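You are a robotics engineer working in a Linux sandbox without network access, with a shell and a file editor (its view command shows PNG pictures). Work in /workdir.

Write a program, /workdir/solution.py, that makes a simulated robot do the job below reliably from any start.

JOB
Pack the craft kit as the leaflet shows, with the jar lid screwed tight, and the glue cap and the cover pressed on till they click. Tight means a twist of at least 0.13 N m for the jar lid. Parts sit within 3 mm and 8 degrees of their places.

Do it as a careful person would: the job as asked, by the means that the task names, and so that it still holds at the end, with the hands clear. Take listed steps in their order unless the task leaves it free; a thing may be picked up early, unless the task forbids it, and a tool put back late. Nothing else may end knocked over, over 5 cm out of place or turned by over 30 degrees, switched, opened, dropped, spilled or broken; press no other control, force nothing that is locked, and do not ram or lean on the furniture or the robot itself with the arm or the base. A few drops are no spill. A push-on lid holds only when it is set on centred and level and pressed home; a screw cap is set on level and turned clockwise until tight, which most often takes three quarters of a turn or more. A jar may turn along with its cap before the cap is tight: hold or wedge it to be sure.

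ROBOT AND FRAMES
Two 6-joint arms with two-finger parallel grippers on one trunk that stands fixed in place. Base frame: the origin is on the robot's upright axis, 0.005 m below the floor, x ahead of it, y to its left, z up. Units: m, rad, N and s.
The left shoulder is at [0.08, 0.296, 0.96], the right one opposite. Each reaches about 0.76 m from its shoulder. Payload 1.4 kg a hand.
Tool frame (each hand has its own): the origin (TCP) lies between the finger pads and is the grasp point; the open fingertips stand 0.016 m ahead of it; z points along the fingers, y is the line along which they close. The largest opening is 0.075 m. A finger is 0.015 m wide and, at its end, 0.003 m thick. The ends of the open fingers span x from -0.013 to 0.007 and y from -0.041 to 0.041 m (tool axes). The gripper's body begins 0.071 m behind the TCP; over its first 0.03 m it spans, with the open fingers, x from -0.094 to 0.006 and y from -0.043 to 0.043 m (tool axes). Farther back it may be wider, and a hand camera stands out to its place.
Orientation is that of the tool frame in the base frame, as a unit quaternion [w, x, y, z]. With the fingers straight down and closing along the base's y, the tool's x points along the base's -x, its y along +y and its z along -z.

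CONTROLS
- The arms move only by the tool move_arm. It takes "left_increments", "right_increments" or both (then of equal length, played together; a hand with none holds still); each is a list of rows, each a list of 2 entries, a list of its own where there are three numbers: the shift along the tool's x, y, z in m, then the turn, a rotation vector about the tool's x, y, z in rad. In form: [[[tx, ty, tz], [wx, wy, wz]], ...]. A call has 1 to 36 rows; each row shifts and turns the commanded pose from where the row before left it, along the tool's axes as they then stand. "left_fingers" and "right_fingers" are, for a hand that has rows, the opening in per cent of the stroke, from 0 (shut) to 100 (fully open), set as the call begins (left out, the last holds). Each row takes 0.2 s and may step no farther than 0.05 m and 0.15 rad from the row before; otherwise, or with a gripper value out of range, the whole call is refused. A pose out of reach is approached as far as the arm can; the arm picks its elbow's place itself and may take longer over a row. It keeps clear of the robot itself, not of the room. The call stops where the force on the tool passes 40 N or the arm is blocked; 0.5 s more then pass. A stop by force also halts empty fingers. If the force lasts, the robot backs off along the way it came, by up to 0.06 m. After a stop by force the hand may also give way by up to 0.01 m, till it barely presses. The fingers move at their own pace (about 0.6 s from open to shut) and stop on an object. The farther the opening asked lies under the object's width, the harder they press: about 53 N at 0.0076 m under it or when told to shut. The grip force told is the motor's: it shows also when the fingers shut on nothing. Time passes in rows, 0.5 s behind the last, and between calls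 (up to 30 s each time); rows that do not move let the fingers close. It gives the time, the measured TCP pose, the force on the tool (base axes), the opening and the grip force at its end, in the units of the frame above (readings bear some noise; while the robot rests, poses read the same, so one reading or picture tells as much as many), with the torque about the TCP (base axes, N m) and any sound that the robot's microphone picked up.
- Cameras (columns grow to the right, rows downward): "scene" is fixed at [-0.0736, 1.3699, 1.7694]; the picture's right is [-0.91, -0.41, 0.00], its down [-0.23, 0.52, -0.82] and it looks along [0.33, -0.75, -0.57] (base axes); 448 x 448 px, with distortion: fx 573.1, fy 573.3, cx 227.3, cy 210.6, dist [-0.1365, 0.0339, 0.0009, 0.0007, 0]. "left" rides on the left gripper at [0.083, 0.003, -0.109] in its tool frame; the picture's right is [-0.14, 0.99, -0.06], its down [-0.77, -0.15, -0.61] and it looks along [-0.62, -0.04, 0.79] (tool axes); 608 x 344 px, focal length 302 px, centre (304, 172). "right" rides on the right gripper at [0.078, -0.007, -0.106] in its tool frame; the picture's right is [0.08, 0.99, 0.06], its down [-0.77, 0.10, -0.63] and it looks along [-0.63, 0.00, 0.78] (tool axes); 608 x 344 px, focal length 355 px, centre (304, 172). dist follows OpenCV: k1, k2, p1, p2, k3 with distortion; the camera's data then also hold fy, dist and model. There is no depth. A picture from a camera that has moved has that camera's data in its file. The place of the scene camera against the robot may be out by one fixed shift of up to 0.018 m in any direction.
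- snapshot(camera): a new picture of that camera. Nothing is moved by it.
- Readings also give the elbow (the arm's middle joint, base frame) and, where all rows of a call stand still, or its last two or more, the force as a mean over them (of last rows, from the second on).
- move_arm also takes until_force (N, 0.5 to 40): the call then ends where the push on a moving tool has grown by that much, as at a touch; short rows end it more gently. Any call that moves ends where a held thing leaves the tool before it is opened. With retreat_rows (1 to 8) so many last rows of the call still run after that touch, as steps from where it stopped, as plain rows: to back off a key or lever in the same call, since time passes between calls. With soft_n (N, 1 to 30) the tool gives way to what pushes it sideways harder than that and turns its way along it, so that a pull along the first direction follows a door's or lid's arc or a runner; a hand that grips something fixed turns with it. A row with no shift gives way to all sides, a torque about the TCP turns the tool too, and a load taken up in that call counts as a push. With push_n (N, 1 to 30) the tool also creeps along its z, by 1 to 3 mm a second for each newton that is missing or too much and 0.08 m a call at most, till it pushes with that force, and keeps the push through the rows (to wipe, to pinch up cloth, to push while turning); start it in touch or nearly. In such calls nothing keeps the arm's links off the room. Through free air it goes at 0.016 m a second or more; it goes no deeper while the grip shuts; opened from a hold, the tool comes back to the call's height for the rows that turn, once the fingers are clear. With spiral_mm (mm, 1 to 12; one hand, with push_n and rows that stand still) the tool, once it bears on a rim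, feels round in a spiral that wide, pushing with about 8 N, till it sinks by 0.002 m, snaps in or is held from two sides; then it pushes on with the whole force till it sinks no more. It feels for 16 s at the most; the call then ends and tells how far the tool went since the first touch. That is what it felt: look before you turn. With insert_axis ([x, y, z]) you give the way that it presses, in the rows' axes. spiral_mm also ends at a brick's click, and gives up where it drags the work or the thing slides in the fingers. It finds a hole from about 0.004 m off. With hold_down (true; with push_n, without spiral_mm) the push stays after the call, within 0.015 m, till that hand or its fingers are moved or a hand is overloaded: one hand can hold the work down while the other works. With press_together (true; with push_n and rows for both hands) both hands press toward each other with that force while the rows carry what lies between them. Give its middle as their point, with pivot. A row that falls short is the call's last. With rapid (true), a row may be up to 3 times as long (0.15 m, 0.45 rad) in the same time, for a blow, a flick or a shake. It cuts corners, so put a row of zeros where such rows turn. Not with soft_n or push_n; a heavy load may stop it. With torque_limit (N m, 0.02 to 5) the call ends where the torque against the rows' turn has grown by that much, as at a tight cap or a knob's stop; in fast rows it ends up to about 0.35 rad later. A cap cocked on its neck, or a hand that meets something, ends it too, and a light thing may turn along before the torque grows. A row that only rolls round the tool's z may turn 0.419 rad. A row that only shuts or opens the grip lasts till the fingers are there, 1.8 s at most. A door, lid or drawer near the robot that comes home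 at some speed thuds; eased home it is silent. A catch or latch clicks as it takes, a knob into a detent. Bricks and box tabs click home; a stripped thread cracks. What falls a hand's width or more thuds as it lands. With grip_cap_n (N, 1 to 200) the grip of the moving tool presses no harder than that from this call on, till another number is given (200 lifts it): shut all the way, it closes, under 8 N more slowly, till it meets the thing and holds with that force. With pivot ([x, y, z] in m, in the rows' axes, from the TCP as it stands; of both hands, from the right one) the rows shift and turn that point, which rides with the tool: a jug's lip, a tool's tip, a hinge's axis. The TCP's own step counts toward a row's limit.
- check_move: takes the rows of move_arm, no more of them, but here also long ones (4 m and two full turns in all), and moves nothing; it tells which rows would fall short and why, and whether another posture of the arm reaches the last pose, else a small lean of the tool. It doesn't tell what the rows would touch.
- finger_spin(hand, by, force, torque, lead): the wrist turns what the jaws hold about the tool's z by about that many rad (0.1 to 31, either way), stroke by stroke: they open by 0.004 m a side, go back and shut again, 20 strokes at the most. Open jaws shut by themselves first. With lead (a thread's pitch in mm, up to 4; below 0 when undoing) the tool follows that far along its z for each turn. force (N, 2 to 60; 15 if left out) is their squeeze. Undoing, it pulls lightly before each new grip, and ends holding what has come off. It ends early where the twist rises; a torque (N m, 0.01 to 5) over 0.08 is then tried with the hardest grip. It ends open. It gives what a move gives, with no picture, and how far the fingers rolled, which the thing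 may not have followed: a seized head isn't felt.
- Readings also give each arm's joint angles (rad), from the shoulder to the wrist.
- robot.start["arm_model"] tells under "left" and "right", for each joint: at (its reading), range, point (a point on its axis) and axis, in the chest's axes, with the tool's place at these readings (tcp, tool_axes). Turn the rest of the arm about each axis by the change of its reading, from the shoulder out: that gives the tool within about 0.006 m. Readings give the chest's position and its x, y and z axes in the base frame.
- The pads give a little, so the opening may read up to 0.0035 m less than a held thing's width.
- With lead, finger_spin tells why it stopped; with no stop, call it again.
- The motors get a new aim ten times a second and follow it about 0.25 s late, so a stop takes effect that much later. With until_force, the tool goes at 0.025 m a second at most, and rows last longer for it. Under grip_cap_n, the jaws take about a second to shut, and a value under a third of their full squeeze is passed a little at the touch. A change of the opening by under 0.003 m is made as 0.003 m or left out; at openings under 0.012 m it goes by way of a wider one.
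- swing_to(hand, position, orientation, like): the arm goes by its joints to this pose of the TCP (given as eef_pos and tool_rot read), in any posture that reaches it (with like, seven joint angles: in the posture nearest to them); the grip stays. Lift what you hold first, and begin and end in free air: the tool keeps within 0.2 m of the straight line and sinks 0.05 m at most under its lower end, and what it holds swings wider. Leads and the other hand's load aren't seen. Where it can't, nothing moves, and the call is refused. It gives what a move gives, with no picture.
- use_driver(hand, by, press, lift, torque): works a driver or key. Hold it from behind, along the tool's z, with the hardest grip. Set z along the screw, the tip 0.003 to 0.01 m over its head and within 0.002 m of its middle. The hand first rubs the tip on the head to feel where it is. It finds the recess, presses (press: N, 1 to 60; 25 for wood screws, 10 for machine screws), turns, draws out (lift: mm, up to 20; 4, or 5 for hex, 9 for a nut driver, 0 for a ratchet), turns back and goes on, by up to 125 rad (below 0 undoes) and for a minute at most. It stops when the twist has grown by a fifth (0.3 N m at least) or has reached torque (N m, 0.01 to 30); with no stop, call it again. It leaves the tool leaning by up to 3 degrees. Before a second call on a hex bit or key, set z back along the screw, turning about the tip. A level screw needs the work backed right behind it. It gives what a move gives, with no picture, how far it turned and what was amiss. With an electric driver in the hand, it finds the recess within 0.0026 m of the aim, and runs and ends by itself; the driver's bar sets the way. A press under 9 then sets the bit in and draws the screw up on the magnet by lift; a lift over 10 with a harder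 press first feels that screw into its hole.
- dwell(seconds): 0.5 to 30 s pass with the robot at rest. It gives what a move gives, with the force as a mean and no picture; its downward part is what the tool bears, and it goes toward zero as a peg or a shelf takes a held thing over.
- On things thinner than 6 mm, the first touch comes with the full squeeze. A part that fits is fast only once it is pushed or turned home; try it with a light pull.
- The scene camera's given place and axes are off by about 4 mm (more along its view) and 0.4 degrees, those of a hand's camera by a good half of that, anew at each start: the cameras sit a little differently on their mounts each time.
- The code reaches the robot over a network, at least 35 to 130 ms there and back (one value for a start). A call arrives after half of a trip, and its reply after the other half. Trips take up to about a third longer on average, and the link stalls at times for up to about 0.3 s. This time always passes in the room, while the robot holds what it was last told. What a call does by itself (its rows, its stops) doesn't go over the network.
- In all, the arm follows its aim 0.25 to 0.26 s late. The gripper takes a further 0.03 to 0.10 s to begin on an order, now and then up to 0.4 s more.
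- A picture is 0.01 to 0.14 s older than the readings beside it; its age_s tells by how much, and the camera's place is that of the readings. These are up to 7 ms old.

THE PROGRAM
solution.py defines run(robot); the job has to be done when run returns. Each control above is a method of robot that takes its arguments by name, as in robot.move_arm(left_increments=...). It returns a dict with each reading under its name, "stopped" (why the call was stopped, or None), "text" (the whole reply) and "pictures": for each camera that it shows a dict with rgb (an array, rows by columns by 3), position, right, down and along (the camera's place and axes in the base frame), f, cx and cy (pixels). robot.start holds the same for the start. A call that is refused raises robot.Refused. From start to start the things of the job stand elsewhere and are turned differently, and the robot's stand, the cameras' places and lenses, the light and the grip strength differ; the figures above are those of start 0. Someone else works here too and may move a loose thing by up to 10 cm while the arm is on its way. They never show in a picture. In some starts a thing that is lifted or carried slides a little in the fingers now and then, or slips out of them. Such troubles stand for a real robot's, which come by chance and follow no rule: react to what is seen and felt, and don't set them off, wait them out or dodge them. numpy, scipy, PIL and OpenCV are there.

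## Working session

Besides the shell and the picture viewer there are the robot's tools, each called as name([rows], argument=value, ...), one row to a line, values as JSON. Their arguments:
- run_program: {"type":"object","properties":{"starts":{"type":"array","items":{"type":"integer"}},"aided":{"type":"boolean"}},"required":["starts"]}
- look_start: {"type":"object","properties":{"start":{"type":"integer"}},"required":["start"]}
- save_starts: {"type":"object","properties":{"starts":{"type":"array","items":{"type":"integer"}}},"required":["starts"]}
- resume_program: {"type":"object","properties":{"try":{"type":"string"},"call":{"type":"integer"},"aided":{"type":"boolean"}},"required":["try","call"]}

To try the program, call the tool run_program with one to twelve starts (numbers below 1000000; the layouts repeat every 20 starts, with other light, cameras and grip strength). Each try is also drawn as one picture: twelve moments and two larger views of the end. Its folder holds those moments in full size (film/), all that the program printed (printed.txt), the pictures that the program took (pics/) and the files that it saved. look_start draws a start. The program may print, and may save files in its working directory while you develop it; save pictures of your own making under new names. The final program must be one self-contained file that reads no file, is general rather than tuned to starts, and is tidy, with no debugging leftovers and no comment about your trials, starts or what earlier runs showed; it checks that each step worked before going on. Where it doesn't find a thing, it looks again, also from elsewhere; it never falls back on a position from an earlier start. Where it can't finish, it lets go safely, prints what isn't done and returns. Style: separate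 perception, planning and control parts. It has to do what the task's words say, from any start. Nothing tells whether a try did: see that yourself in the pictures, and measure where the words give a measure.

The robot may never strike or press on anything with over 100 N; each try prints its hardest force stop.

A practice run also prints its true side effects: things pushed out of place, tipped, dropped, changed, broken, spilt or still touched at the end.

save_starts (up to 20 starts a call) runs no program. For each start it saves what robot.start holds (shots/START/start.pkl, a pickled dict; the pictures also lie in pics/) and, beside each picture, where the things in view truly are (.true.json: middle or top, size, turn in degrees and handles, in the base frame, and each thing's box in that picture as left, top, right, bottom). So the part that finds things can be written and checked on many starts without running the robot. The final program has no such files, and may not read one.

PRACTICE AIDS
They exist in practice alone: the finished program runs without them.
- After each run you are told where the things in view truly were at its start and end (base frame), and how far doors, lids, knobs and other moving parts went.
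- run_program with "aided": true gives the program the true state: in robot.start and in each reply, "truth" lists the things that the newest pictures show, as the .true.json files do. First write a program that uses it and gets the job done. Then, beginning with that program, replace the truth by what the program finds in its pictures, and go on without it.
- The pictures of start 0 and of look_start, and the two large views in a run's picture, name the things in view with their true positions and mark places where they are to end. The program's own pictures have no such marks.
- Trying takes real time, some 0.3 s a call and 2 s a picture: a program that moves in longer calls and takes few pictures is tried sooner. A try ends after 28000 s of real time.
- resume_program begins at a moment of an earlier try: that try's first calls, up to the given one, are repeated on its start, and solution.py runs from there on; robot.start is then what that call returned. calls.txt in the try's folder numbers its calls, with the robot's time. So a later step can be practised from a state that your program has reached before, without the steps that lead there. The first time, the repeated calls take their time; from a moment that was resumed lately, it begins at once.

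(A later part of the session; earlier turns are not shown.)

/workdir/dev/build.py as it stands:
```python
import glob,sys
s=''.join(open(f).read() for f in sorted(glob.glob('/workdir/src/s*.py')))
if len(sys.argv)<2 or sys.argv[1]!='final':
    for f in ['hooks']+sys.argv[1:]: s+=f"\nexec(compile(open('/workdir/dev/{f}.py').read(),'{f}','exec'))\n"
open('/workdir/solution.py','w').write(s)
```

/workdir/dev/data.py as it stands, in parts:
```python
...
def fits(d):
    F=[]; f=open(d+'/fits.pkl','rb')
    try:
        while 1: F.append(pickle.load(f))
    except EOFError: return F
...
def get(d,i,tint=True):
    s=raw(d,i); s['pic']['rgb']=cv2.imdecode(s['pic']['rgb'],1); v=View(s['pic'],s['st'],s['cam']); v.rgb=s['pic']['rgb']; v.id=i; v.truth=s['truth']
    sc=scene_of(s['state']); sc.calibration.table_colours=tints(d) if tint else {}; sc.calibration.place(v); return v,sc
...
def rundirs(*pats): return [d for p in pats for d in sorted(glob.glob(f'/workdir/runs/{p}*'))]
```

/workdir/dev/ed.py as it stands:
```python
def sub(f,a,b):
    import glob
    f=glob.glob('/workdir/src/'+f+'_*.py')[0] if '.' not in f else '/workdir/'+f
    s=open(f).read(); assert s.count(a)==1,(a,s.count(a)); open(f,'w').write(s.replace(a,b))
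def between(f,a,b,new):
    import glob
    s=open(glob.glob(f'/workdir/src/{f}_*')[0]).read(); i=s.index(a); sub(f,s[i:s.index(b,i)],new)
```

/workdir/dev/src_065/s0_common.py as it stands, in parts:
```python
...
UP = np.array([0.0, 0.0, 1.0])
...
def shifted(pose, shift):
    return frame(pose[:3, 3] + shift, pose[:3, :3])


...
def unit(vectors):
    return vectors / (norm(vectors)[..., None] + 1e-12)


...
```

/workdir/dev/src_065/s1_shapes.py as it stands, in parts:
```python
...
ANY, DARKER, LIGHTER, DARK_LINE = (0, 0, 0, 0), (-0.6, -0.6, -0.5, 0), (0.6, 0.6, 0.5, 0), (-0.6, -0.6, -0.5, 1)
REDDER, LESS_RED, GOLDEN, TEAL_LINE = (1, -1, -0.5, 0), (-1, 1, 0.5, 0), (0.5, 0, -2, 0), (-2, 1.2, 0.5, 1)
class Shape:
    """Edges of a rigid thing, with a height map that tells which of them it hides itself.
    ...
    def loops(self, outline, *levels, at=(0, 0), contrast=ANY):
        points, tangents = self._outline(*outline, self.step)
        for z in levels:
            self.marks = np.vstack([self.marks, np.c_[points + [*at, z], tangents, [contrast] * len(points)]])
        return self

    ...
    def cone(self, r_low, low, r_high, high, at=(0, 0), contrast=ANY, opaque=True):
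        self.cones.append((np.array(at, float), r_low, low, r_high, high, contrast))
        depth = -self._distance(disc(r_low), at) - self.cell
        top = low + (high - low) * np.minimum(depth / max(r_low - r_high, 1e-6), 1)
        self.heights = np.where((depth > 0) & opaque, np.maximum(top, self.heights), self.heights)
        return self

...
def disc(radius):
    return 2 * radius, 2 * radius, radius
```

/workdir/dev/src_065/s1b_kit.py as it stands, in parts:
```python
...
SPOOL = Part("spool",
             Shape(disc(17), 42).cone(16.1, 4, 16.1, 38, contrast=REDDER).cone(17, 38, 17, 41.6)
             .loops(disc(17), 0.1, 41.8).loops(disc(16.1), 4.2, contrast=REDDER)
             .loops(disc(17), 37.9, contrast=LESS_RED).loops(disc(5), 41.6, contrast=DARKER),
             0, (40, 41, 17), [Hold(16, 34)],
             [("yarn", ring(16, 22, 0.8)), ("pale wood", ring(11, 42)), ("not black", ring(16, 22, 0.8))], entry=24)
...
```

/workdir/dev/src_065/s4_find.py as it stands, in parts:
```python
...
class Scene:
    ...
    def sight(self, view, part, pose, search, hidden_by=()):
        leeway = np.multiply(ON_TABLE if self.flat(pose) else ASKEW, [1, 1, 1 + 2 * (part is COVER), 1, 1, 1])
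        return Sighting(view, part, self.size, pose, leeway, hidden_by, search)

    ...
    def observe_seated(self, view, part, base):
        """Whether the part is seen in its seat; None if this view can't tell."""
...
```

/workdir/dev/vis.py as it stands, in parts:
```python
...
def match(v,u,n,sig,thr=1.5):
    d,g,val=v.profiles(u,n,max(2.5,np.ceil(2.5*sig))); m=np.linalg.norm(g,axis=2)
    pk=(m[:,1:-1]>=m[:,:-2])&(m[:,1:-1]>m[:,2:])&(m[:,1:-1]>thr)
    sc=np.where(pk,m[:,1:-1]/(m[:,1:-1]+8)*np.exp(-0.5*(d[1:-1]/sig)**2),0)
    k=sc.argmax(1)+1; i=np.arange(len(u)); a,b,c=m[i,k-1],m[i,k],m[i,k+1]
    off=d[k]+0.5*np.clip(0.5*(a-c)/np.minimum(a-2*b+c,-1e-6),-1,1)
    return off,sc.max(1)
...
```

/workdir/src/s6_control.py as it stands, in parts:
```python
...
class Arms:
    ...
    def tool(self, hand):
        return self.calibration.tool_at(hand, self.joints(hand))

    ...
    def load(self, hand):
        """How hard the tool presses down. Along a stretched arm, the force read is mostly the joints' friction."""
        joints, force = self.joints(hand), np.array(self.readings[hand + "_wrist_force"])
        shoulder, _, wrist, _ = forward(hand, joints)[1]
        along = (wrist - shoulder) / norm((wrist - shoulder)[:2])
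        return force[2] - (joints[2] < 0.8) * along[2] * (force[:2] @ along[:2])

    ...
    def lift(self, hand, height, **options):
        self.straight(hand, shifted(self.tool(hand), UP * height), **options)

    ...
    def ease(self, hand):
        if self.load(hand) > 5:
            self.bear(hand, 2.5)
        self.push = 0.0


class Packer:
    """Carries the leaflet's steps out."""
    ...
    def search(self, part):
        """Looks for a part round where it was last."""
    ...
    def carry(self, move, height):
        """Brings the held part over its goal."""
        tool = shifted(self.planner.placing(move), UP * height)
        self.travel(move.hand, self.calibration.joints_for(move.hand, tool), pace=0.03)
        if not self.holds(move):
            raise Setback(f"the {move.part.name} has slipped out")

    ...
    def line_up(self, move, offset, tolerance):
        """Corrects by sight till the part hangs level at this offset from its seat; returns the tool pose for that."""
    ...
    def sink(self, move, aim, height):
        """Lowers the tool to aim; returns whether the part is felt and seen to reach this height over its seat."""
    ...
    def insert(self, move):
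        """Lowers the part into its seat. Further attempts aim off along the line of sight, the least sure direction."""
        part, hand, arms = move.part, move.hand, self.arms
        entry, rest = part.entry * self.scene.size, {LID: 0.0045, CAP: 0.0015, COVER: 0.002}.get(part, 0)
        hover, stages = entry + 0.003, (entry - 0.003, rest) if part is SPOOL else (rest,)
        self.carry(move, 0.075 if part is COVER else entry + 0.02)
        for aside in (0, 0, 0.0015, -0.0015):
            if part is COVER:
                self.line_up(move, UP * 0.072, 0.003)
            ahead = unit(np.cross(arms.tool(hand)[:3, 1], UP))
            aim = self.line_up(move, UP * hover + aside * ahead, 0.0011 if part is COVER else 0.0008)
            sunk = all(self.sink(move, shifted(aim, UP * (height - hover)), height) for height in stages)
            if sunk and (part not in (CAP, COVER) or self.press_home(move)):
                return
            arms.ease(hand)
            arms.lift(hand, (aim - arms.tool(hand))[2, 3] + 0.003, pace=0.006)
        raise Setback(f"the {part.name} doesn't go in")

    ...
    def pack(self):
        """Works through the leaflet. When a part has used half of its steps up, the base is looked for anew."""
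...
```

```bash
cd /workdir/dev && python t_spool5.py "dict(ry=16.5,z0=0,z1=42,zy=4.4,zf=37.9,zh=41,top=41.8)" "dict(ry=(16.3,16.7),rf=(16.9,17.1),z1=(41.9,42.1),zy=(4.0,4.8,5.2),zf=(37.7,38.0),rh=(4.5,4.7),zh=(40.8,41.2))"
```

```text
old free               q0.7224 n111 mean [-0.38, 0.11, 0.28, 0.01] sd [0.66, 0.51, 0.34, 0.44] max [1.9, 1.2, 1.1, 1.8]
old firm               q0.7221 n111 mean [-0.37, 0.11, 0.23, 0.04] sd [0.68, 0.51, 0.38, 0.27] max [1.9, 1.2, 1.1, 0.9]
new free               q0.7318 n149 mean [-0.09, 0.07, 0.01, 0.11] sd [0.56, 0.49, 0.31, 0.29] max [1.3, 1.2, 0.7, 1.0]
new firm               q0.7303 n149 mean [-0.1, 0.07, 0.04, 0.07] sd [0.55, 0.49, 0.35, 0.22] max [1.3, 1.2, 1.2, 0.7]
ry=16.3                q0.7267 n149 mean [-0.19, 0.08, 0.08, 0.14] sd [0.56, 0.49, 0.32, 0.31] max [1.4, 1.2, 0.8, 1.1]
ry=16.7                q0.7312 n147 mean [0.03, 0.07, -0.09, 0.06] sd [0.56, 0.49, 0.3, 0.25] max [1.4, 1.2, 0.8, 0.8]
rf=16.9                q0.7329 n148 mean [-0.4, 0.06, 0.33, 0.02] sd [0.57, 0.48, 0.37, 0.28] max [1.7, 1.2, 1.2, 0.8]
rf=17.1                q0.7316 n149 mean [0.2, 0.07, -0.3, 0.22] sd [0.54, 0.5, 0.31, 0.29] max [1.4, 1.2, 1.0, 1.1]
z1=41.9                q0.7308 n148 mean [-0.18, 0.07, 0.14, 0.1] sd [0.56, 0.49, 0.31, 0.29] max [1.4, 1.2, 0.8, 0.9]
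z1=42.1                q0.7292 n149 mean [0.0, 0.07, -0.13, 0.12] sd [0.55, 0.49, 0.31, 0.28] max [1.3, 1.2, 0.9, 1.0]
zy=4.0                 q0.7265 n149 mean [-0.08, 0.07, -0.0, 0.11] sd [0.55, 0.49, 0.3, 0.28] max [1.3, 1.2, 0.7, 0.9]
zy=4.8                 q0.7405 n148 mean [-0.16, 0.07, 0.04, 0.14] sd [0.55, 0.49, 0.31, 0.29] max [1.4, 1.2, 0.7, 1.0]
zy=5.2                 q0.7433 n148 mean [-0.24, 0.09, 0.09, 0.17] sd [0.56, 0.5, 0.31, 0.29] max [1.4, 1.2, 0.7, 1.1]
zf=37.7                q0.7286 n149 mean [-0.04, 0.07, -0.04, 0.24] sd [0.55, 0.5, 0.31, 0.28] max [1.3, 1.2, 0.8, 1.0]
zf=38.0                q0.7295 n148 mean [-0.12, 0.07, 0.03, 0.05] sd [0.56, 0.49, 0.31, 0.29] max [1.4, 1.2, 0.7, 0.9]
rh=4.5                 q0.7286 n149 mean [-0.11, 0.07, 0.04, 0.1] sd [0.56, 0.49, 0.32, 0.28] max [1.3, 1.2, 0.7, 0.9]
rh=4.7                 q0.7297 n149 mean [-0.07, 0.07, -0.02, 0.12] sd [0.56, 0.49, 0.31, 0.29] max [1.3, 1.2, 0.8, 1.0]
zh=40.8                q0.7267 n148 mean [-0.14, 0.07, 0.07, 0.11] sd [0.56, 0.49, 0.31, 0.29] max [1.4, 1.2, 0.7, 1.0]
zh=41.2                q0.7290 n149 mean [-0.04, 0.07, -0.07, 0.11] sd [0.56, 0.49, 0.31, 0.28] max [1.3, 1.2, 0.8, 0.9]
```

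```bash
cd /workdir/dev && python t_spool5.py "dict(ry=16.5,z0=0,z1=42,zy=4.5,zf=37.9,zh=41,top=41,slope=0)" "dict(slope=(0.5,),zy=(4.8,))"; cp -r ../src src_068; cat t_find.py; echo ------; cat t_fall2.py; echo -----; cat t_fall3.py; echo ----; cat t_seat3.py; echo ----
```

```text
old free               q0.7224 n111 mean [-0.38, 0.11, 0.28, 0.01] sd [0.66, 0.51, 0.34, 0.44] max [1.9, 1.2, 1.1, 1.8]
old firm               q0.7221 n111 mean [-0.37, 0.11, 0.23, 0.04] sd [0.68, 0.51, 0.38, 0.27] max [1.9, 1.2, 1.1, 0.9]
new free               q0.7313 n150 mean [-0.11, 0.07, 0.02, 0.12] sd [0.55, 0.5, 0.31, 0.29] max [1.3, 1.2, 0.7, 1.0]
new firm               q0.7297 n150 mean [-0.14, 0.06, 0.09, 0.08] sd [0.57, 0.48, 0.4, 0.21] max [1.3, 1.2, 1.5, 0.7]
slope=0.5              q0.7313 n150 mean [-0.11, 0.07, 0.02, 0.12] sd [0.55, 0.5, 0.31, 0.29] max [1.3, 1.2, 0.7, 1.0]
zy=4.8                 q0.7377 n150 mean [-0.17, 0.07, 0.05, 0.14] sd [0.55, 0.49, 0.31, 0.29] max [1.4, 1.2, 0.7, 1.0]
from surveys import *
import sys,time,inspect
src=open('/workdir/src/s4_find.py').read()
a=src.index('    def find_parts'); b=src.index('    def _guesses')
import textwrap
exec(textwrap.dedent(src[a:b]).rstrip()+'\n    return claims\n'); Scene.find_parts=find_parts
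def one(d):
    V,sc,T=survey(d); sc.loose={}; t=time.process_time(); cl=sc.find_parts(V,PARTS); t=time.process_time()-t; out=[]
    for p in T:
        ok=lambda x:norm((x-T[p])[:2,3])<0.015
        out.append((d.split('/')[-1],p.name,max([e for e,q,x in cl if q is p and ok(x)],default=-1),max([e for e,q,x in cl if q is p and norm((x-T[p])[:2,3])>0.025],default=-1),
                    max([e for e,q,x in cl if q is not p and ok(x)],default=-1),max(s.score*(s.share>0.4) for v in V for s in[sc.sight(v,p,T[p],6)]),p in sc.loose and ok(sc.loose[p]),t))
    return out
def report(R):
    print('cpu',np.mean([r[7] for r in R]).round(1))
    for p in PARTS:
        X=[r for r in R if r[1]==p.name]; A=np.array([r[2:6] for r in X])
        print(f'{p.name:13s}',len(X),'true',np.sort(A[:,0])[[0,1,3,len(X)//2]],'false',np.sort(A[:,1])[[-1,-2,-4]],'ratio',np.sort(A[:,1:3].max(1)/np.maximum(A[:,0],.01))[[-1,-2,-4]],'best',np.sort(A[:,3])[[0,1,3]],[r[0] for r in X if not r[6]])
if __name__=='__main__':
    np.set_printoptions(precision=2,suppress=True)
    D=dirs() if len(sys.argv)<3 else rundirs(*sys.argv[2:])
    with mp.Pool(2) as P: R=sum(P.map(one,D,1),[])
    pickle.dump(R,open(f'find_{sys.argv[1]}.pkl','wb')); report(R)
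------
from surveys import *
def one(d):
    V,sc,T=survey(d); out=[]; rng=np.random.default_rng(1)
    for p in [STAMP,SPOOL,ROLL,BOTTLE,JAR,CAP,LID]:
        if p not in T or p not in sc.loose: continue
        W=[v for v in V if norm((v.camera-T[p])[:3,3])<0.42 and sc.sight(v,p,T[p],0).share>0.9]
        if len(W)<2: continue
        W=[W[k] for k in rng.permutation(len(W))[:2]]; keep=sc.loose[p]; sc.lose(p,keep)
        sc.find_parts(W,p.stances,around(keep[:3,3])); w=sc.stance(p); q=sc.loose.pop(w,None)
        if w is not p or norm((q-keep)[:3,3])>0.012: out.append((d[-12:],p.name,w and w.name,w and round(norm((q-keep)[:3,3])*1000),[v.id for v in W],[round(sc.sight(v,p,keep,6).score,2) for v in W],w and [round(sc.sight(v,w,q,6).score,2) for v in W]))
        else: out.append(None)
        sc.loose[p]=keep
    return out
if __name__=='__main__':
    with mp.Pool(2) as P: R=sum(P.map(one,dirs()[-60:]),[])
    print(len(R)); [print(*r) for r in R if r]
-----
from data import *
import sys
np.set_printoptions(precision=2,suppress=True,linewidth=200)
A=collections.defaultdict(list); Q=collections.defaultdict(list)
for d in rundirs(*sys.argv[1:]):
    F=collections.defaultdict(dict)
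    for i,n,p,size in fits(d):
        if N[n].righted: F[i][n]=p
    for i in F:
        try: v,sc=get(d,i)
        except KeyError: continue
        for n,p in F[i].items():
            st=N[n]
            if sc.held is st: continue
            s=sc.sight(v,st,v.camera@p,0)
            if s.share<0.95 or s.quality<0.44: continue
            Q[n].append((s.quality,s.colours))
            for k,(col,pts) in enumerate(st.patches):
                if not col.startswith('not'): A[n,k,col].append(np.median(sample(v.tones,v.pixels(apply(s.pose,pts*sc.size))),0))
for k in sorted(A): print(k,len(A[k]),*np.percentile(A[k],[10,50,90],axis=0))
for k in Q: print(k,*np.percentile(Q[k],[10,50,90],axis=0))
----
import pickle,numpy as np,collections
from data import *
np.set_printoptions(suppress=True,precision=2,linewidth=200)
R=sum((pickle.load(open(f'/tmp/seatB{k}.pkl','rb')) for k in('053','046','042')),[])
G=collections.defaultdict(list)
for d,i,n,was,q,fq,sh,cnt,tw,cs in R:
    if d in('046_start216',): continue
    if d=='053_start231' and n=='jar lid': was=False
    p=N[n]; c=np.prod([c for c,(col,_) in zip(cs,p.patches[:1 if p in(ROLL,JAR) else None]) if not col.startswith('not')])
    G[n.split()[-1],was].append((c,q,fq,d,i))
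for k in sorted(G):
    A=np.array([g[:3] for g in G[k]]); A=A[A[:,1]>0.42]; o=np.argsort(A[:,0]*(1 if k[1] else -1))[:10]
    print(k,len(G[k]),len(A),'c',A[o,0],'q',A[o,1])
----
```

```bash
cd /workdir/dev && cat > t_spool6.py <<'EOF'
# the spool on the table (standing, lying) and in its seat, as the present model scores it
from data import *
import sys,re,multiprocessing as mp
np.set_printoptions(precision=2,suppress=True,linewidth=200)
def one(d):
    out=[]; F={}
    for i,n,p,size in fits(d): F[i,n]=p
    seated={}
    pic=0
    for l in open(d+'/log.txt'):
        m=re.search(r'#\d+ pic (\d+)',l)
        if m: pic=int(m[1])
        m=re.match(r' (seated|DOUBT) spool (\w+) (.*)',l)
        if m: seated[pic]=(m[2],m[3])
    for (i,n),p in F.items():
        if 'spool' not in n: continue
        try: v,sc=get(d,i)
        except KeyError: continue
        if i in seated and (i,'base') in F:
            B=v.camera@F[i,'base']; r=sc.observe_seated(v,SPOOL,B); out.append(('seated',d[-12:],i,seated[i][0],str(r),seated[i][1]))
        elif sc.held is not N[n] and N[n] in sc.loose:
            s=sc.sight(v,N[n],v.camera@p,0)
            if s.share>0.9: out.append((n,d[-12:],i,s.quality,s.score))
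    return out
if __name__=='__main__':
    R=sum(mp.Pool(2).map(one,rundirs(*sys.argv[1:])),[])
    for n in('spool','lying spool'):
        A=np.array([r[3:] for r in R if r[0]==n]); print(n,len(A),*np.percentile(A,[5,10,25,50,90],axis=0).T)
    print(collections.Counter((r[3],r[4]) for r in R if r[0]=='seated'))
    for r in R:
        if r[0]=='seated' and r[4]=='False': print(*r)
EOF
python t_spool6.py 060 061 062 063 064 066 067
cat > e_.py <<'EOF'
from ed import *
sub('s1b','''             Shape(disc(17), 42).cone(16.1, 4, 16.1, 38, contrast=REDDER).cone(17, 38, 17, 41.6)
             .loops(disc(17), 0.1, 41.8).loops(disc(16.1), 4.2, contrast=REDDER)
             .loops(disc(17), 37.9, contrast=LESS_RED).loops(disc(5), 41.6, contrast=DARKER),''',
'''             Shape(disc(17), 42).cone(16.5, 4, 16.5, 41, contrast=REDDER).cone(17, 38, 17, 42, opaque=False)
             .loops(disc(17), 0, 42).loops(disc(16.5), 4.5, contrast=REDDER)
             .loops(disc(17), 37.9, contrast=LESS_RED).loops(disc(4.6), 41, contrast=DARKER),''')
EOF
python e_.py; echo NEW; python t_spool6.py 060 061 062 063 064 066 067; python t_chain.py new spool 058 059 064 066 067
```

```text
spool 189 [0.6  0.62 0.65 0.69 0.74] [0.46 0.55 0.6  0.64 0.72]
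lying spool 5 [0.68 0.68 0.68 0.71 0.75] [0.42 0.43 0.49 0.66 0.71]
Counter({('True', 'True'): 98, ('False', 'False'): 7, ('None', 'None'): 5})
seated 067_start312 88 False False TRUE [ 11.7 -21.8] z[-2.9 36.1] tilt90 yaw210.0
seated 067_start312 89 False False TRUE [ 11.7 -21.8] z[-2.9 36.1] tilt90 yaw210.0
seated 067_start312 90 False False TRUE [ 11.7 -21.8] z[-2.9 36.1] tilt90 yaw210.0
seated 067_start312 91 False False TRUE [ 11.7 -21.8] z[-2.9 36.1] tilt90 yaw210.0
seated 067_start312 92 False False TRUE [ 11.7 -21.8] z[-2.9 36.1] tilt90 yaw210.0
seated 067_start312 93 False False TRUE [ 11.7 -21.8] z[-2.9 36.1] tilt90 yaw210.0
seated 067_start315 88 False False TRUE [170.2  53.8] z[-16.5  24.5] tilt0 yaw-12.0
NEW
spool 192 [0.61 0.63 0.65 0.69 0.73] [0.46 0.54 0.61 0.65 0.72]
lying spool 5 [0.64 0.64 0.64 0.69 0.74] [0.51 0.52 0.53 0.64 0.7 ]
Counter({('True', 'True'): 98, ('False', 'False'): 7, ('None', 'None'): 3, ('None', 'True'): 2})
seated 067_start312 88 False False TRUE [ 11.7 -21.8] z[-2.9 36.1] tilt90 yaw210.0
seated 067_start312 89 False False TRUE [ 11.7 -21.8] z[-2.9 36.1] tilt90 yaw210.0
seated 067_start312 90 False False TRUE [ 11.7 -21.8] z[-2.9 36.1] tilt90 yaw210.0
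seated 067_start312 91 False False TRUE [ 11.7 -21.8] z[-2.9 36.1] tilt90 yaw210.0
seated 067_start312 92 False False TRUE [ 11.7 -21.8] z[-2.9 36.1] tilt90 yaw210.0
seated 067_start312 93 False False TRUE [ 11.7 -21.8] z[-2.9 36.1] tilt90 yaw210.0
seated 067_start315 88 False False TRUE [170.2  53.8] z[-16.5  24.5] tilt0 yaw-12.0
spool  183 mean [-0.12, 0.04, 0.09] sd [0.66, 0.52, 0.38]
spool S 126 mean [0.02, 0.04, -0.08] sd [1.04, 0.48, 0.95]
064_start286 89 spool S 36 5.3 False [ 7.7 -0.  -4.1]
064_start286 90 spool  40 4.1 True [4.9 0.4 0.2]
064_start286 119 spool S 3 0.2 True [-3.6  1.1  2.5]
067_start312 87 spool S 47 19.8 True [-5.5  0.2 -8.7]
```

```bash
cd /workdir/dev && cat > x_spool.py <<'EOF'
# practice only: aims the spool off its post, to see how a miss shows
_insert=Packer.insert
def probe(P,move):
    if move.part is not SPOOL or _H.get('probed'): return _insert(P,move)
    _H['probed']=True
    arms,hand=P.arms,move.hand; entry=SPOOL.entry*P.scene.size; hover=entry+0.003
    P.carry(move,entry+0.02)
    for aside,side in ((0,0),(0.0018,0),(-0.0018,0),(0.003,0),(-0.003,0),(0,0.003)):
        ahead=unit(np.cross(arms.tool(hand)[:3,1],UP))
        LOG('PROBE',aside,side)
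        aim=P.line_up(move,UP*hover+aside*ahead+side*arms.tool(hand)[:3,1],0.0008)
        for depth in (0.006,):
            a=shifted(aim,UP*(entry-depth-hover)); ok=P.sink(move,a,entry-depth)
            LOG(' PROBED',aside,side,depth,ok,'felt %.1f load %.1f'%(1000*(arms.tool(hand)-a)[2,3],arms.load(hand)))
        arms.ease(hand); arms.lift(hand,(aim-arms.tool(hand))[2,3]+0.003,pace=0.006)
    return _insert(P,move)
Packer.insert=probe
def MAIN(P):
    _H['probed']=False
    P.scene.undone=lambda:[SPOOL]*(SPOOL not in P.scene.seated)
    P.pack()
EOF
python build.py x_spool
```

```text
(no output)
```

run_program(starts=[312,335,286], aided=true)

```text
start 312: the program ran to its end; ended at 233 s after 168 calls; force stops 0; side effects: none; picture: runs/070_start312/film.png
truly, at the start (base frame, m): kit base middle [0.462, -0.082, 0.768], turned -94.0 degrees; chalk pastel middle [0.323, -0.348, 0.756], turned -103.0 degrees; chalk pastel middle [0.313, -0.595, 0.756], turned 42.0 degrees; chalk pastel middle [0.597, -0.133, 0.756], turned 115.0 degrees; chalk pastel middle [0.474, -0.286, 0.756], turned 84.0 degrees; glue bottle middle [0.611, -0.296, 0.777], turned 109.0 degrees; glitter jar middle [0.337, -0.213, 0.769], turned 169.0 degrees; yarn spool middle [0.304, -0.438, 0.768], turned 131.0 degrees; sticker roll middle [0.613, 0.052, 0.758], turned -138.0 degrees; stamp block middle [0.302, 0.038, 0.761], turned 143.0 degrees; bottle cap middle [0.342, -0.046, 0.758], turned -63.0 degrees; jar lid middle [0.408, 0.195, 0.754], turned 52.0 degrees; kit cover middle [0.496, -0.453, 0.796], turned -110.0 degrees
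truly, at the end (base frame, m): kit base middle [0.393, -0.101, 0.768], turned -59.0 degrees; chalk pastel middle [0.323, -0.348, 0.756], turned -103.0 degrees; chalk pastel middle [0.597, -0.133, 0.756], turned 115.0 degrees; chalk pastel middle [0.474, -0.286, 0.756], turned 84.0 degrees; glue bottle middle [0.611, -0.296, 0.777], turned 109.0 degrees; glitter jar middle [0.337, -0.213, 0.769], turned 169.0 degrees; yarn spool middle [0.445, -0.114, 0.784], turned -171.0 degrees; sticker roll middle [0.613, 0.052, 0.758], turned -138.0 degrees; stamp block middle [0.302, 0.038, 0.761], turned 143.0 degrees; bottle cap middle [0.347, 0.099, 0.758], turned -34.0 degrees; jar lid middle [0.408, 0.195, 0.754], turned 52.0 degrees; kit cover middle [0.496, -0.453, 0.796], turned -110.0 degrees; saturn ball middle [0.538, 0.405, 0.778], turned -120.0 degrees

start 335: the program ran to its end; ended at 238 s after 162 calls; force stops 0; side effects: none; picture: runs/070_start335/film.png
truly, at the start (base frame, m): kit base middle [0.473, -0.04, 0.763], turned -86.0 degrees; chalk pastel middle [0.429, 0.267, 0.751], turned 172.0 degrees; chalk pastel middle [0.662, 0.132, 0.751], turned -119.0 degrees; chalk pastel middle [0.586, 0.252, 0.751], turned -133.0 degrees; chalk pastel middle [0.658, 0.336, 0.751], turned -97.0 degrees; glue bottle middle [0.294, -0.264, 0.773], turned 129.0 degrees; glitter jar middle [0.604, 0.084, 0.764], turned 111.0 degrees; yarn spool middle [0.605, -0.008, 0.764], turned -65.0 degrees; sticker roll middle [0.361, 0.267, 0.753], turned 143.0 degrees; stamp block middle [0.295, -0.306, 0.757], turned -86.0 degrees; bottle cap middle [0.524, 0.323, 0.753], turned 45.0 degrees; jar lid middle [0.293, -0.078, 0.749], turned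 -137.0 degrees; kit cover middle [0.465, -0.301, 0.793], turned 177.0 degrees; venus ball middle [0.409, 0.604, 0.769], turned -54.0 degrees; saturn ball middle [0.463, 0.637, 0.773], turned -40.0 degrees; neptune ball middle [0.395, 0.689, 0.771], turned -64.0 degrees
truly, at the end (base frame, m): kit base middle [0.395, 0.018, 0.763], turned -86.0 degrees; chalk pastel middle [0.429, 0.267, 0.751], turned 172.0 degrees; chalk pastel middle [0.662, 0.132, 0.751], turned -119.0 degrees; chalk pastel middle [0.586, 0.252, 0.751], turned -133.0 degrees; chalk pastel middle [0.658, 0.336, 0.751], turned -97.0 degrees; glue bottle middle [0.294, -0.264, 0.773], turned 129.0 degrees; glitter jar middle [0.604, 0.084, 0.764], turned 111.0 degrees; yarn spool middle [0.438, -0.019, 0.78], turned -70.0 degrees; sticker roll middle [0.361, 0.267, 0.753], turned 143.0 degrees; stamp block middle [0.295, -0.306, 0.757], turned -86.0 degrees; bottle cap middle [0.524, 0.323, 0.753], turned 45.0 degrees; jar lid middle [0.293, -0.078, 0.749], turned -137.0 degrees; kit cover middle [0.465, -0.301, 0.793], turned 177.0 degrees

start 286: the program ran to its end; ended at 246 s after 168 calls; force stops 0; side effects: none; picture: runs/070_start286/film.png
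truly, at the start (base frame, m): kit base middle [0.497, 0.026, 0.767], turned -136.0 degrees; chalk pastel middle [0.522, 0.196, 0.755], turned 6.0 degrees; chalk pastel middle [0.388, 0.413, 0.755], turned -123.0 degrees; chalk pastel middle [0.361, 0.239, 0.755], turned 172.0 degrees; chalk pastel middle [0.287, -0.067, 0.755], turned -83.0 degrees; glue bottle middle [0.362, -0.269, 0.776], turned 129.0 degrees; glitter jar middle [0.347, 0.14, 0.768], turned -109.0 degrees; yarn spool middle [0.608, 0.163, 0.768], turned 56.0 degrees; sticker roll middle [0.406, -0.213, 0.757], turned -19.0 degrees; stamp block middle [0.591, 0.311, 0.761], turned -56.0 degrees; bottle cap middle [0.46, 0.188, 0.757], turned -178.0 degrees; jar lid middle [0.267, 0.385, 0.753], turned 83.0 degrees; kit cover middle [0.564, -0.295, 0.795], turned 141.0 degrees; leaflet middle [0.747, 0.161, 0.88], turned -86.0 degrees
truly, at the end (base frame, m): kit base middle [0.375, -0.037, 0.767], turned -125.0 degrees; chalk pastel middle [0.522, 0.196, 0.755], turned 6.0 degrees; chalk pastel middle [0.388, 0.413, 0.755], turned -123.0 degrees; chalk pastel middle [0.361, 0.239, 0.755], turned 172.0 degrees; chalk pastel middle [0.285, 0.077, 0.755], turned -56.0 degrees; glue bottle middle [0.362, -0.269, 0.776], turned 129.0 degrees; glitter jar middle [0.347, 0.14, 0.768], turned -109.0 degrees; yarn spool middle [0.386, -0.09, 0.783], turned -5.0 degrees; sticker roll middle [0.406, -0.213, 0.757], turned -19.0 degrees; stamp block middle [0.591, 0.311, 0.761], turned -56.0 degrees; bottle cap middle [0.46, 0.188, 0.757], turned -178.0 degrees; jar lid middle [0.267, 0.385, 0.753], turned 83.0 degrees; kit cover middle [0.564, -0.295, 0.795], turned 141.0 degrees
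the pink chalk has moved
```

```bash
cd /workdir && for s in 312 335 286; do echo == $s; grep -E "MOVE.*spool|PROBE|gaugeS|SETB|DONE" runs/070_start$s/log.txt | grep -v "^PROBE" | sed -E 's/ +/ /g; s/yaw.*//' | cut -c1-130; done
```

```text
== 312
MOVE @81 spool seat right lean0 w34 cost0.0 [ 312.7 -435.1] [ 451.7 -110. ] cpu46
 gaugeS [-0.7 0.1 14.5 0.2 0.1 -0. ] TRUE [ 0.4 -0.6] z[15.1 54.1] tilt0 
 PROBED 0 0 0.006 True felt -2.0 load 0.2
 gaugeS [ 2.5 1.3 22.9 0. -0.3 0. ] TRUE [1.1 2.5] z[23.1 62.1] tilt1 
 PROBED 0.0018 0 0.006 False felt 4.7 load 9.5
 gaugeS [-0.6 -0.1 14.6 0.3 -0.3 -0. ] TRUE [-0.1 -1.4] z[15.1 54.1] tilt1 
 PROBED -0.0018 0 0.006 True felt -2.0 load 0.6
 gaugeS [ 0.7 0. 15.2 -0.2 0.2 -0. ] TRUE [0.9 0.3] z[15.1 55.1] tilt0 
 PROBED 0.003 0 0.006 True felt -1.4 load 0.9
 gaugeS [-0.4 -0.6 18.8 0.2 -0.3 0. ] TRUE [ 0.4 -0.6] z[19.1 59.1] tilt1 
 PROBED -0.003 0 0.006 True felt 2.0 load 1.7
 gaugeS [-2.9 3.1 22.6 0.2 -0.2 -0. ] TRUE [-3.7 -1.6] z[23.1 62.1] tilt1 
 PROBED 0 0.003 0.006 False felt 4.3 load 12.6
 gaugeS [-0.7 -0.6 16.7 0.2 -0.2 -0. ] TRUE [ 0.4 -0.6] z[17.1 56.1] tilt1 
 gaugeS [ 0. -0.6 0. -0. -0.2 -0.1] TRUE [ 0.4 -0.6] z[ 0.1 40.1] tilt0 
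 DONE spool TRUE [ 0.4 -0.6] z[ 0.1 40.1] tilt0 
== 335
MOVE @49 spool relay left lean34 w34 cost1.4 [595.6 7.3] [ 450. -150.] cpu50
MOVE @66 spool seat right lean7 w34 cost0.0 [ 452.1 -151.2] [427.9 -6.3] cpu53
 gaugeS [ 0.4 0.2 15.3 -0.3 0.2 -0. ] TRUE [0.1 0.6] z[15.5 56.5] tilt0 
 PROBED 0 0 0.006 True felt -2.1 load 0.8
 gaugeS [ 0.7 0.1 16.5 -0.3 0. -0. ] TRUE [0.1 0.6] z[16.5 57.5] tilt0 
 PROBED 0.0018 0 0.006 True felt -0.9 load 1.0
 gaugeS [-2.5 -1.9 23.1 1.7 -2.5 -0. ] TRUE [ 1.8 -3.5] z[22.5 65.5] tilt3 
 PROBED -0.0018 0 0.006 False felt 3.7 load 9.4
 gaugeS [ 3. 1.8 23. -2.7 3.8 0. ] TRUE [-2.6 4.8] z[21.5 65.5] tilt4 
 PROBED 0.003 0 0.006 False felt 3.5 load 8.1
 gaugeS [-3. -2.3 23.3 1.3 -1.8 0. ] TRUE [ 2.8 -3.6] z[22.5 65.5] tilt3 
 PROBED -0.003 0 0.006 False felt 3.7 load 10.3
 gaugeS [-0.2 3.9 23.6 0.1 -0.1 0. ] TRUE [-4. -0.1] z[23.5 64.5] tilt0 
 PROBED 0 0.003 0.006 False felt 3.7 load 10.3
 gaugeS [ 0.2 -0.5 20.5 0.1 0.1 0.1] TRUE [0.1 0.6] z[20.5 61.5] tilt0 
 gaugeS [ 0.1 -0.2 0.5 0. -0.1 0.3] TRUE [1.1 0.5] z[ 0.5 41.5] tilt0 
 DONE spool TRUE [1.1 0.5] z[ 0.5 41.5] tilt0 
== 286
SETBACK the pink chalk has moved
MOVE @74 spool seat left lean27 w34 cost0.8 [600.7 164.3] [378.2 -89.7] cpu49
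 gaugeS [-0. -0.6 16.4 0.1 0. 0. ] TRUE [ 1.2 -0.2] z[16.2 55.2] tilt0 
 PROBED 0 0 0.006 True felt -0.3 load 1.8
 gaugeS [-0.2 0.2 13.7 -0.1 -0.1 -0. ] TRUE [-0.5 -1.3] z[13.2 52.2] tilt0 
 PROBED 0.0018 0 0.006 True felt -2.5 load 1.5
 gaugeS [-0.4 0.3 17.1 -0.5 0. 0. ] TRUE [-0.3 -0.1] z[17.2 56.2] tilt0 
 PROBED -0.0018 0 0.006 True felt -0.0 load 1.4
 gaugeS [ 2.7 -4.5 22.5 -0.3 -0.4 -0. ] TRUE [1.2 4.7] z[22.2 61.2] tilt0 
 PROBED 0.003 0 0.006 False felt 4.2 load 8.1
 gaugeS [-0.3 0.4 16.4 -0.3 -0.2 -0. ] TRUE [-0.6 -1.5] z[16.2 55.2] tilt0 
 PROBED -0.003 0 0.006 True felt -0.8 load 1.4
 gaugeS [ 5.3 -0. 22.7 -0.6 -0.7 -0. ] TRUE [-3.2 4. ] z[22.2 61.2] tilt0 
 PROBED 0 0.003 0.006 False felt 4.2 load 8.7
 gaugeS [-0.4 -0.5 17.2 0.3 -0. -0.6] TRUE [0.5 0.5] z[17.2 56.2] tilt1 
 gaugeS [ 0.6 -1.2 0. 0.2 0. -1.7] TRUE [0.5 0.5] z[ 0.2 39.2] tilt0 
 DONE spool TRUE [-0.1 1.3] z[ 0.2 39.2] tilt0 
```

```bash
cd /workdir/dev && grep -c "entry - 0.003, rest" ../src/s6_control.py; cat > e_.py <<'EOF'
from ed import *
sub('s6','(entry - 0.003, rest) if part is SPOOL','(entry - 0.006, rest) if part is SPOOL')
EOF
python e_.py; diff -r src_068 ../src; python build.py; df -h /workdir | tail -1
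```

```text
1
diff -r src_068/s1b_kit.py ../src/s1b_kit.py
70,72c70,72
<              Shape(disc(17), 42).cone(16.1, 4, 16.1, 38, contrast=REDDER).cone(17, 38, 17, 41.6)
<              .loops(disc(17), 0.1, 41.8).loops(disc(16.1), 4.2, contrast=REDDER)
<              .loops(disc(17), 37.9, contrast=LESS_RED).loops(disc(5), 41.6, contrast=DARKER),
---
>              Shape(disc(17), 42).cone(16.5, 4, 16.5, 41, contrast=REDDER).cone(17, 38, 17, 42, opaque=False)
>              .loops(disc(17), 0, 42).loops(disc(16.5), 4.5, contrast=REDDER)
>              .loops(disc(17), 37.9, contrast=LESS_RED).loops(disc(4.6), 41, contrast=DARKER),
diff -r src_068/s6_control.py ../src/s6_control.py
433c433
<         hover, stages = entry + 0.003, (entry - 0.003, rest) if part is SPOOL else (rest,)
---
>         hover, stages = entry + 0.003, (entry - 0.006, rest) if part is SPOOL else (rest,)
/dev/vda        252G   26G   56G  32% /
```

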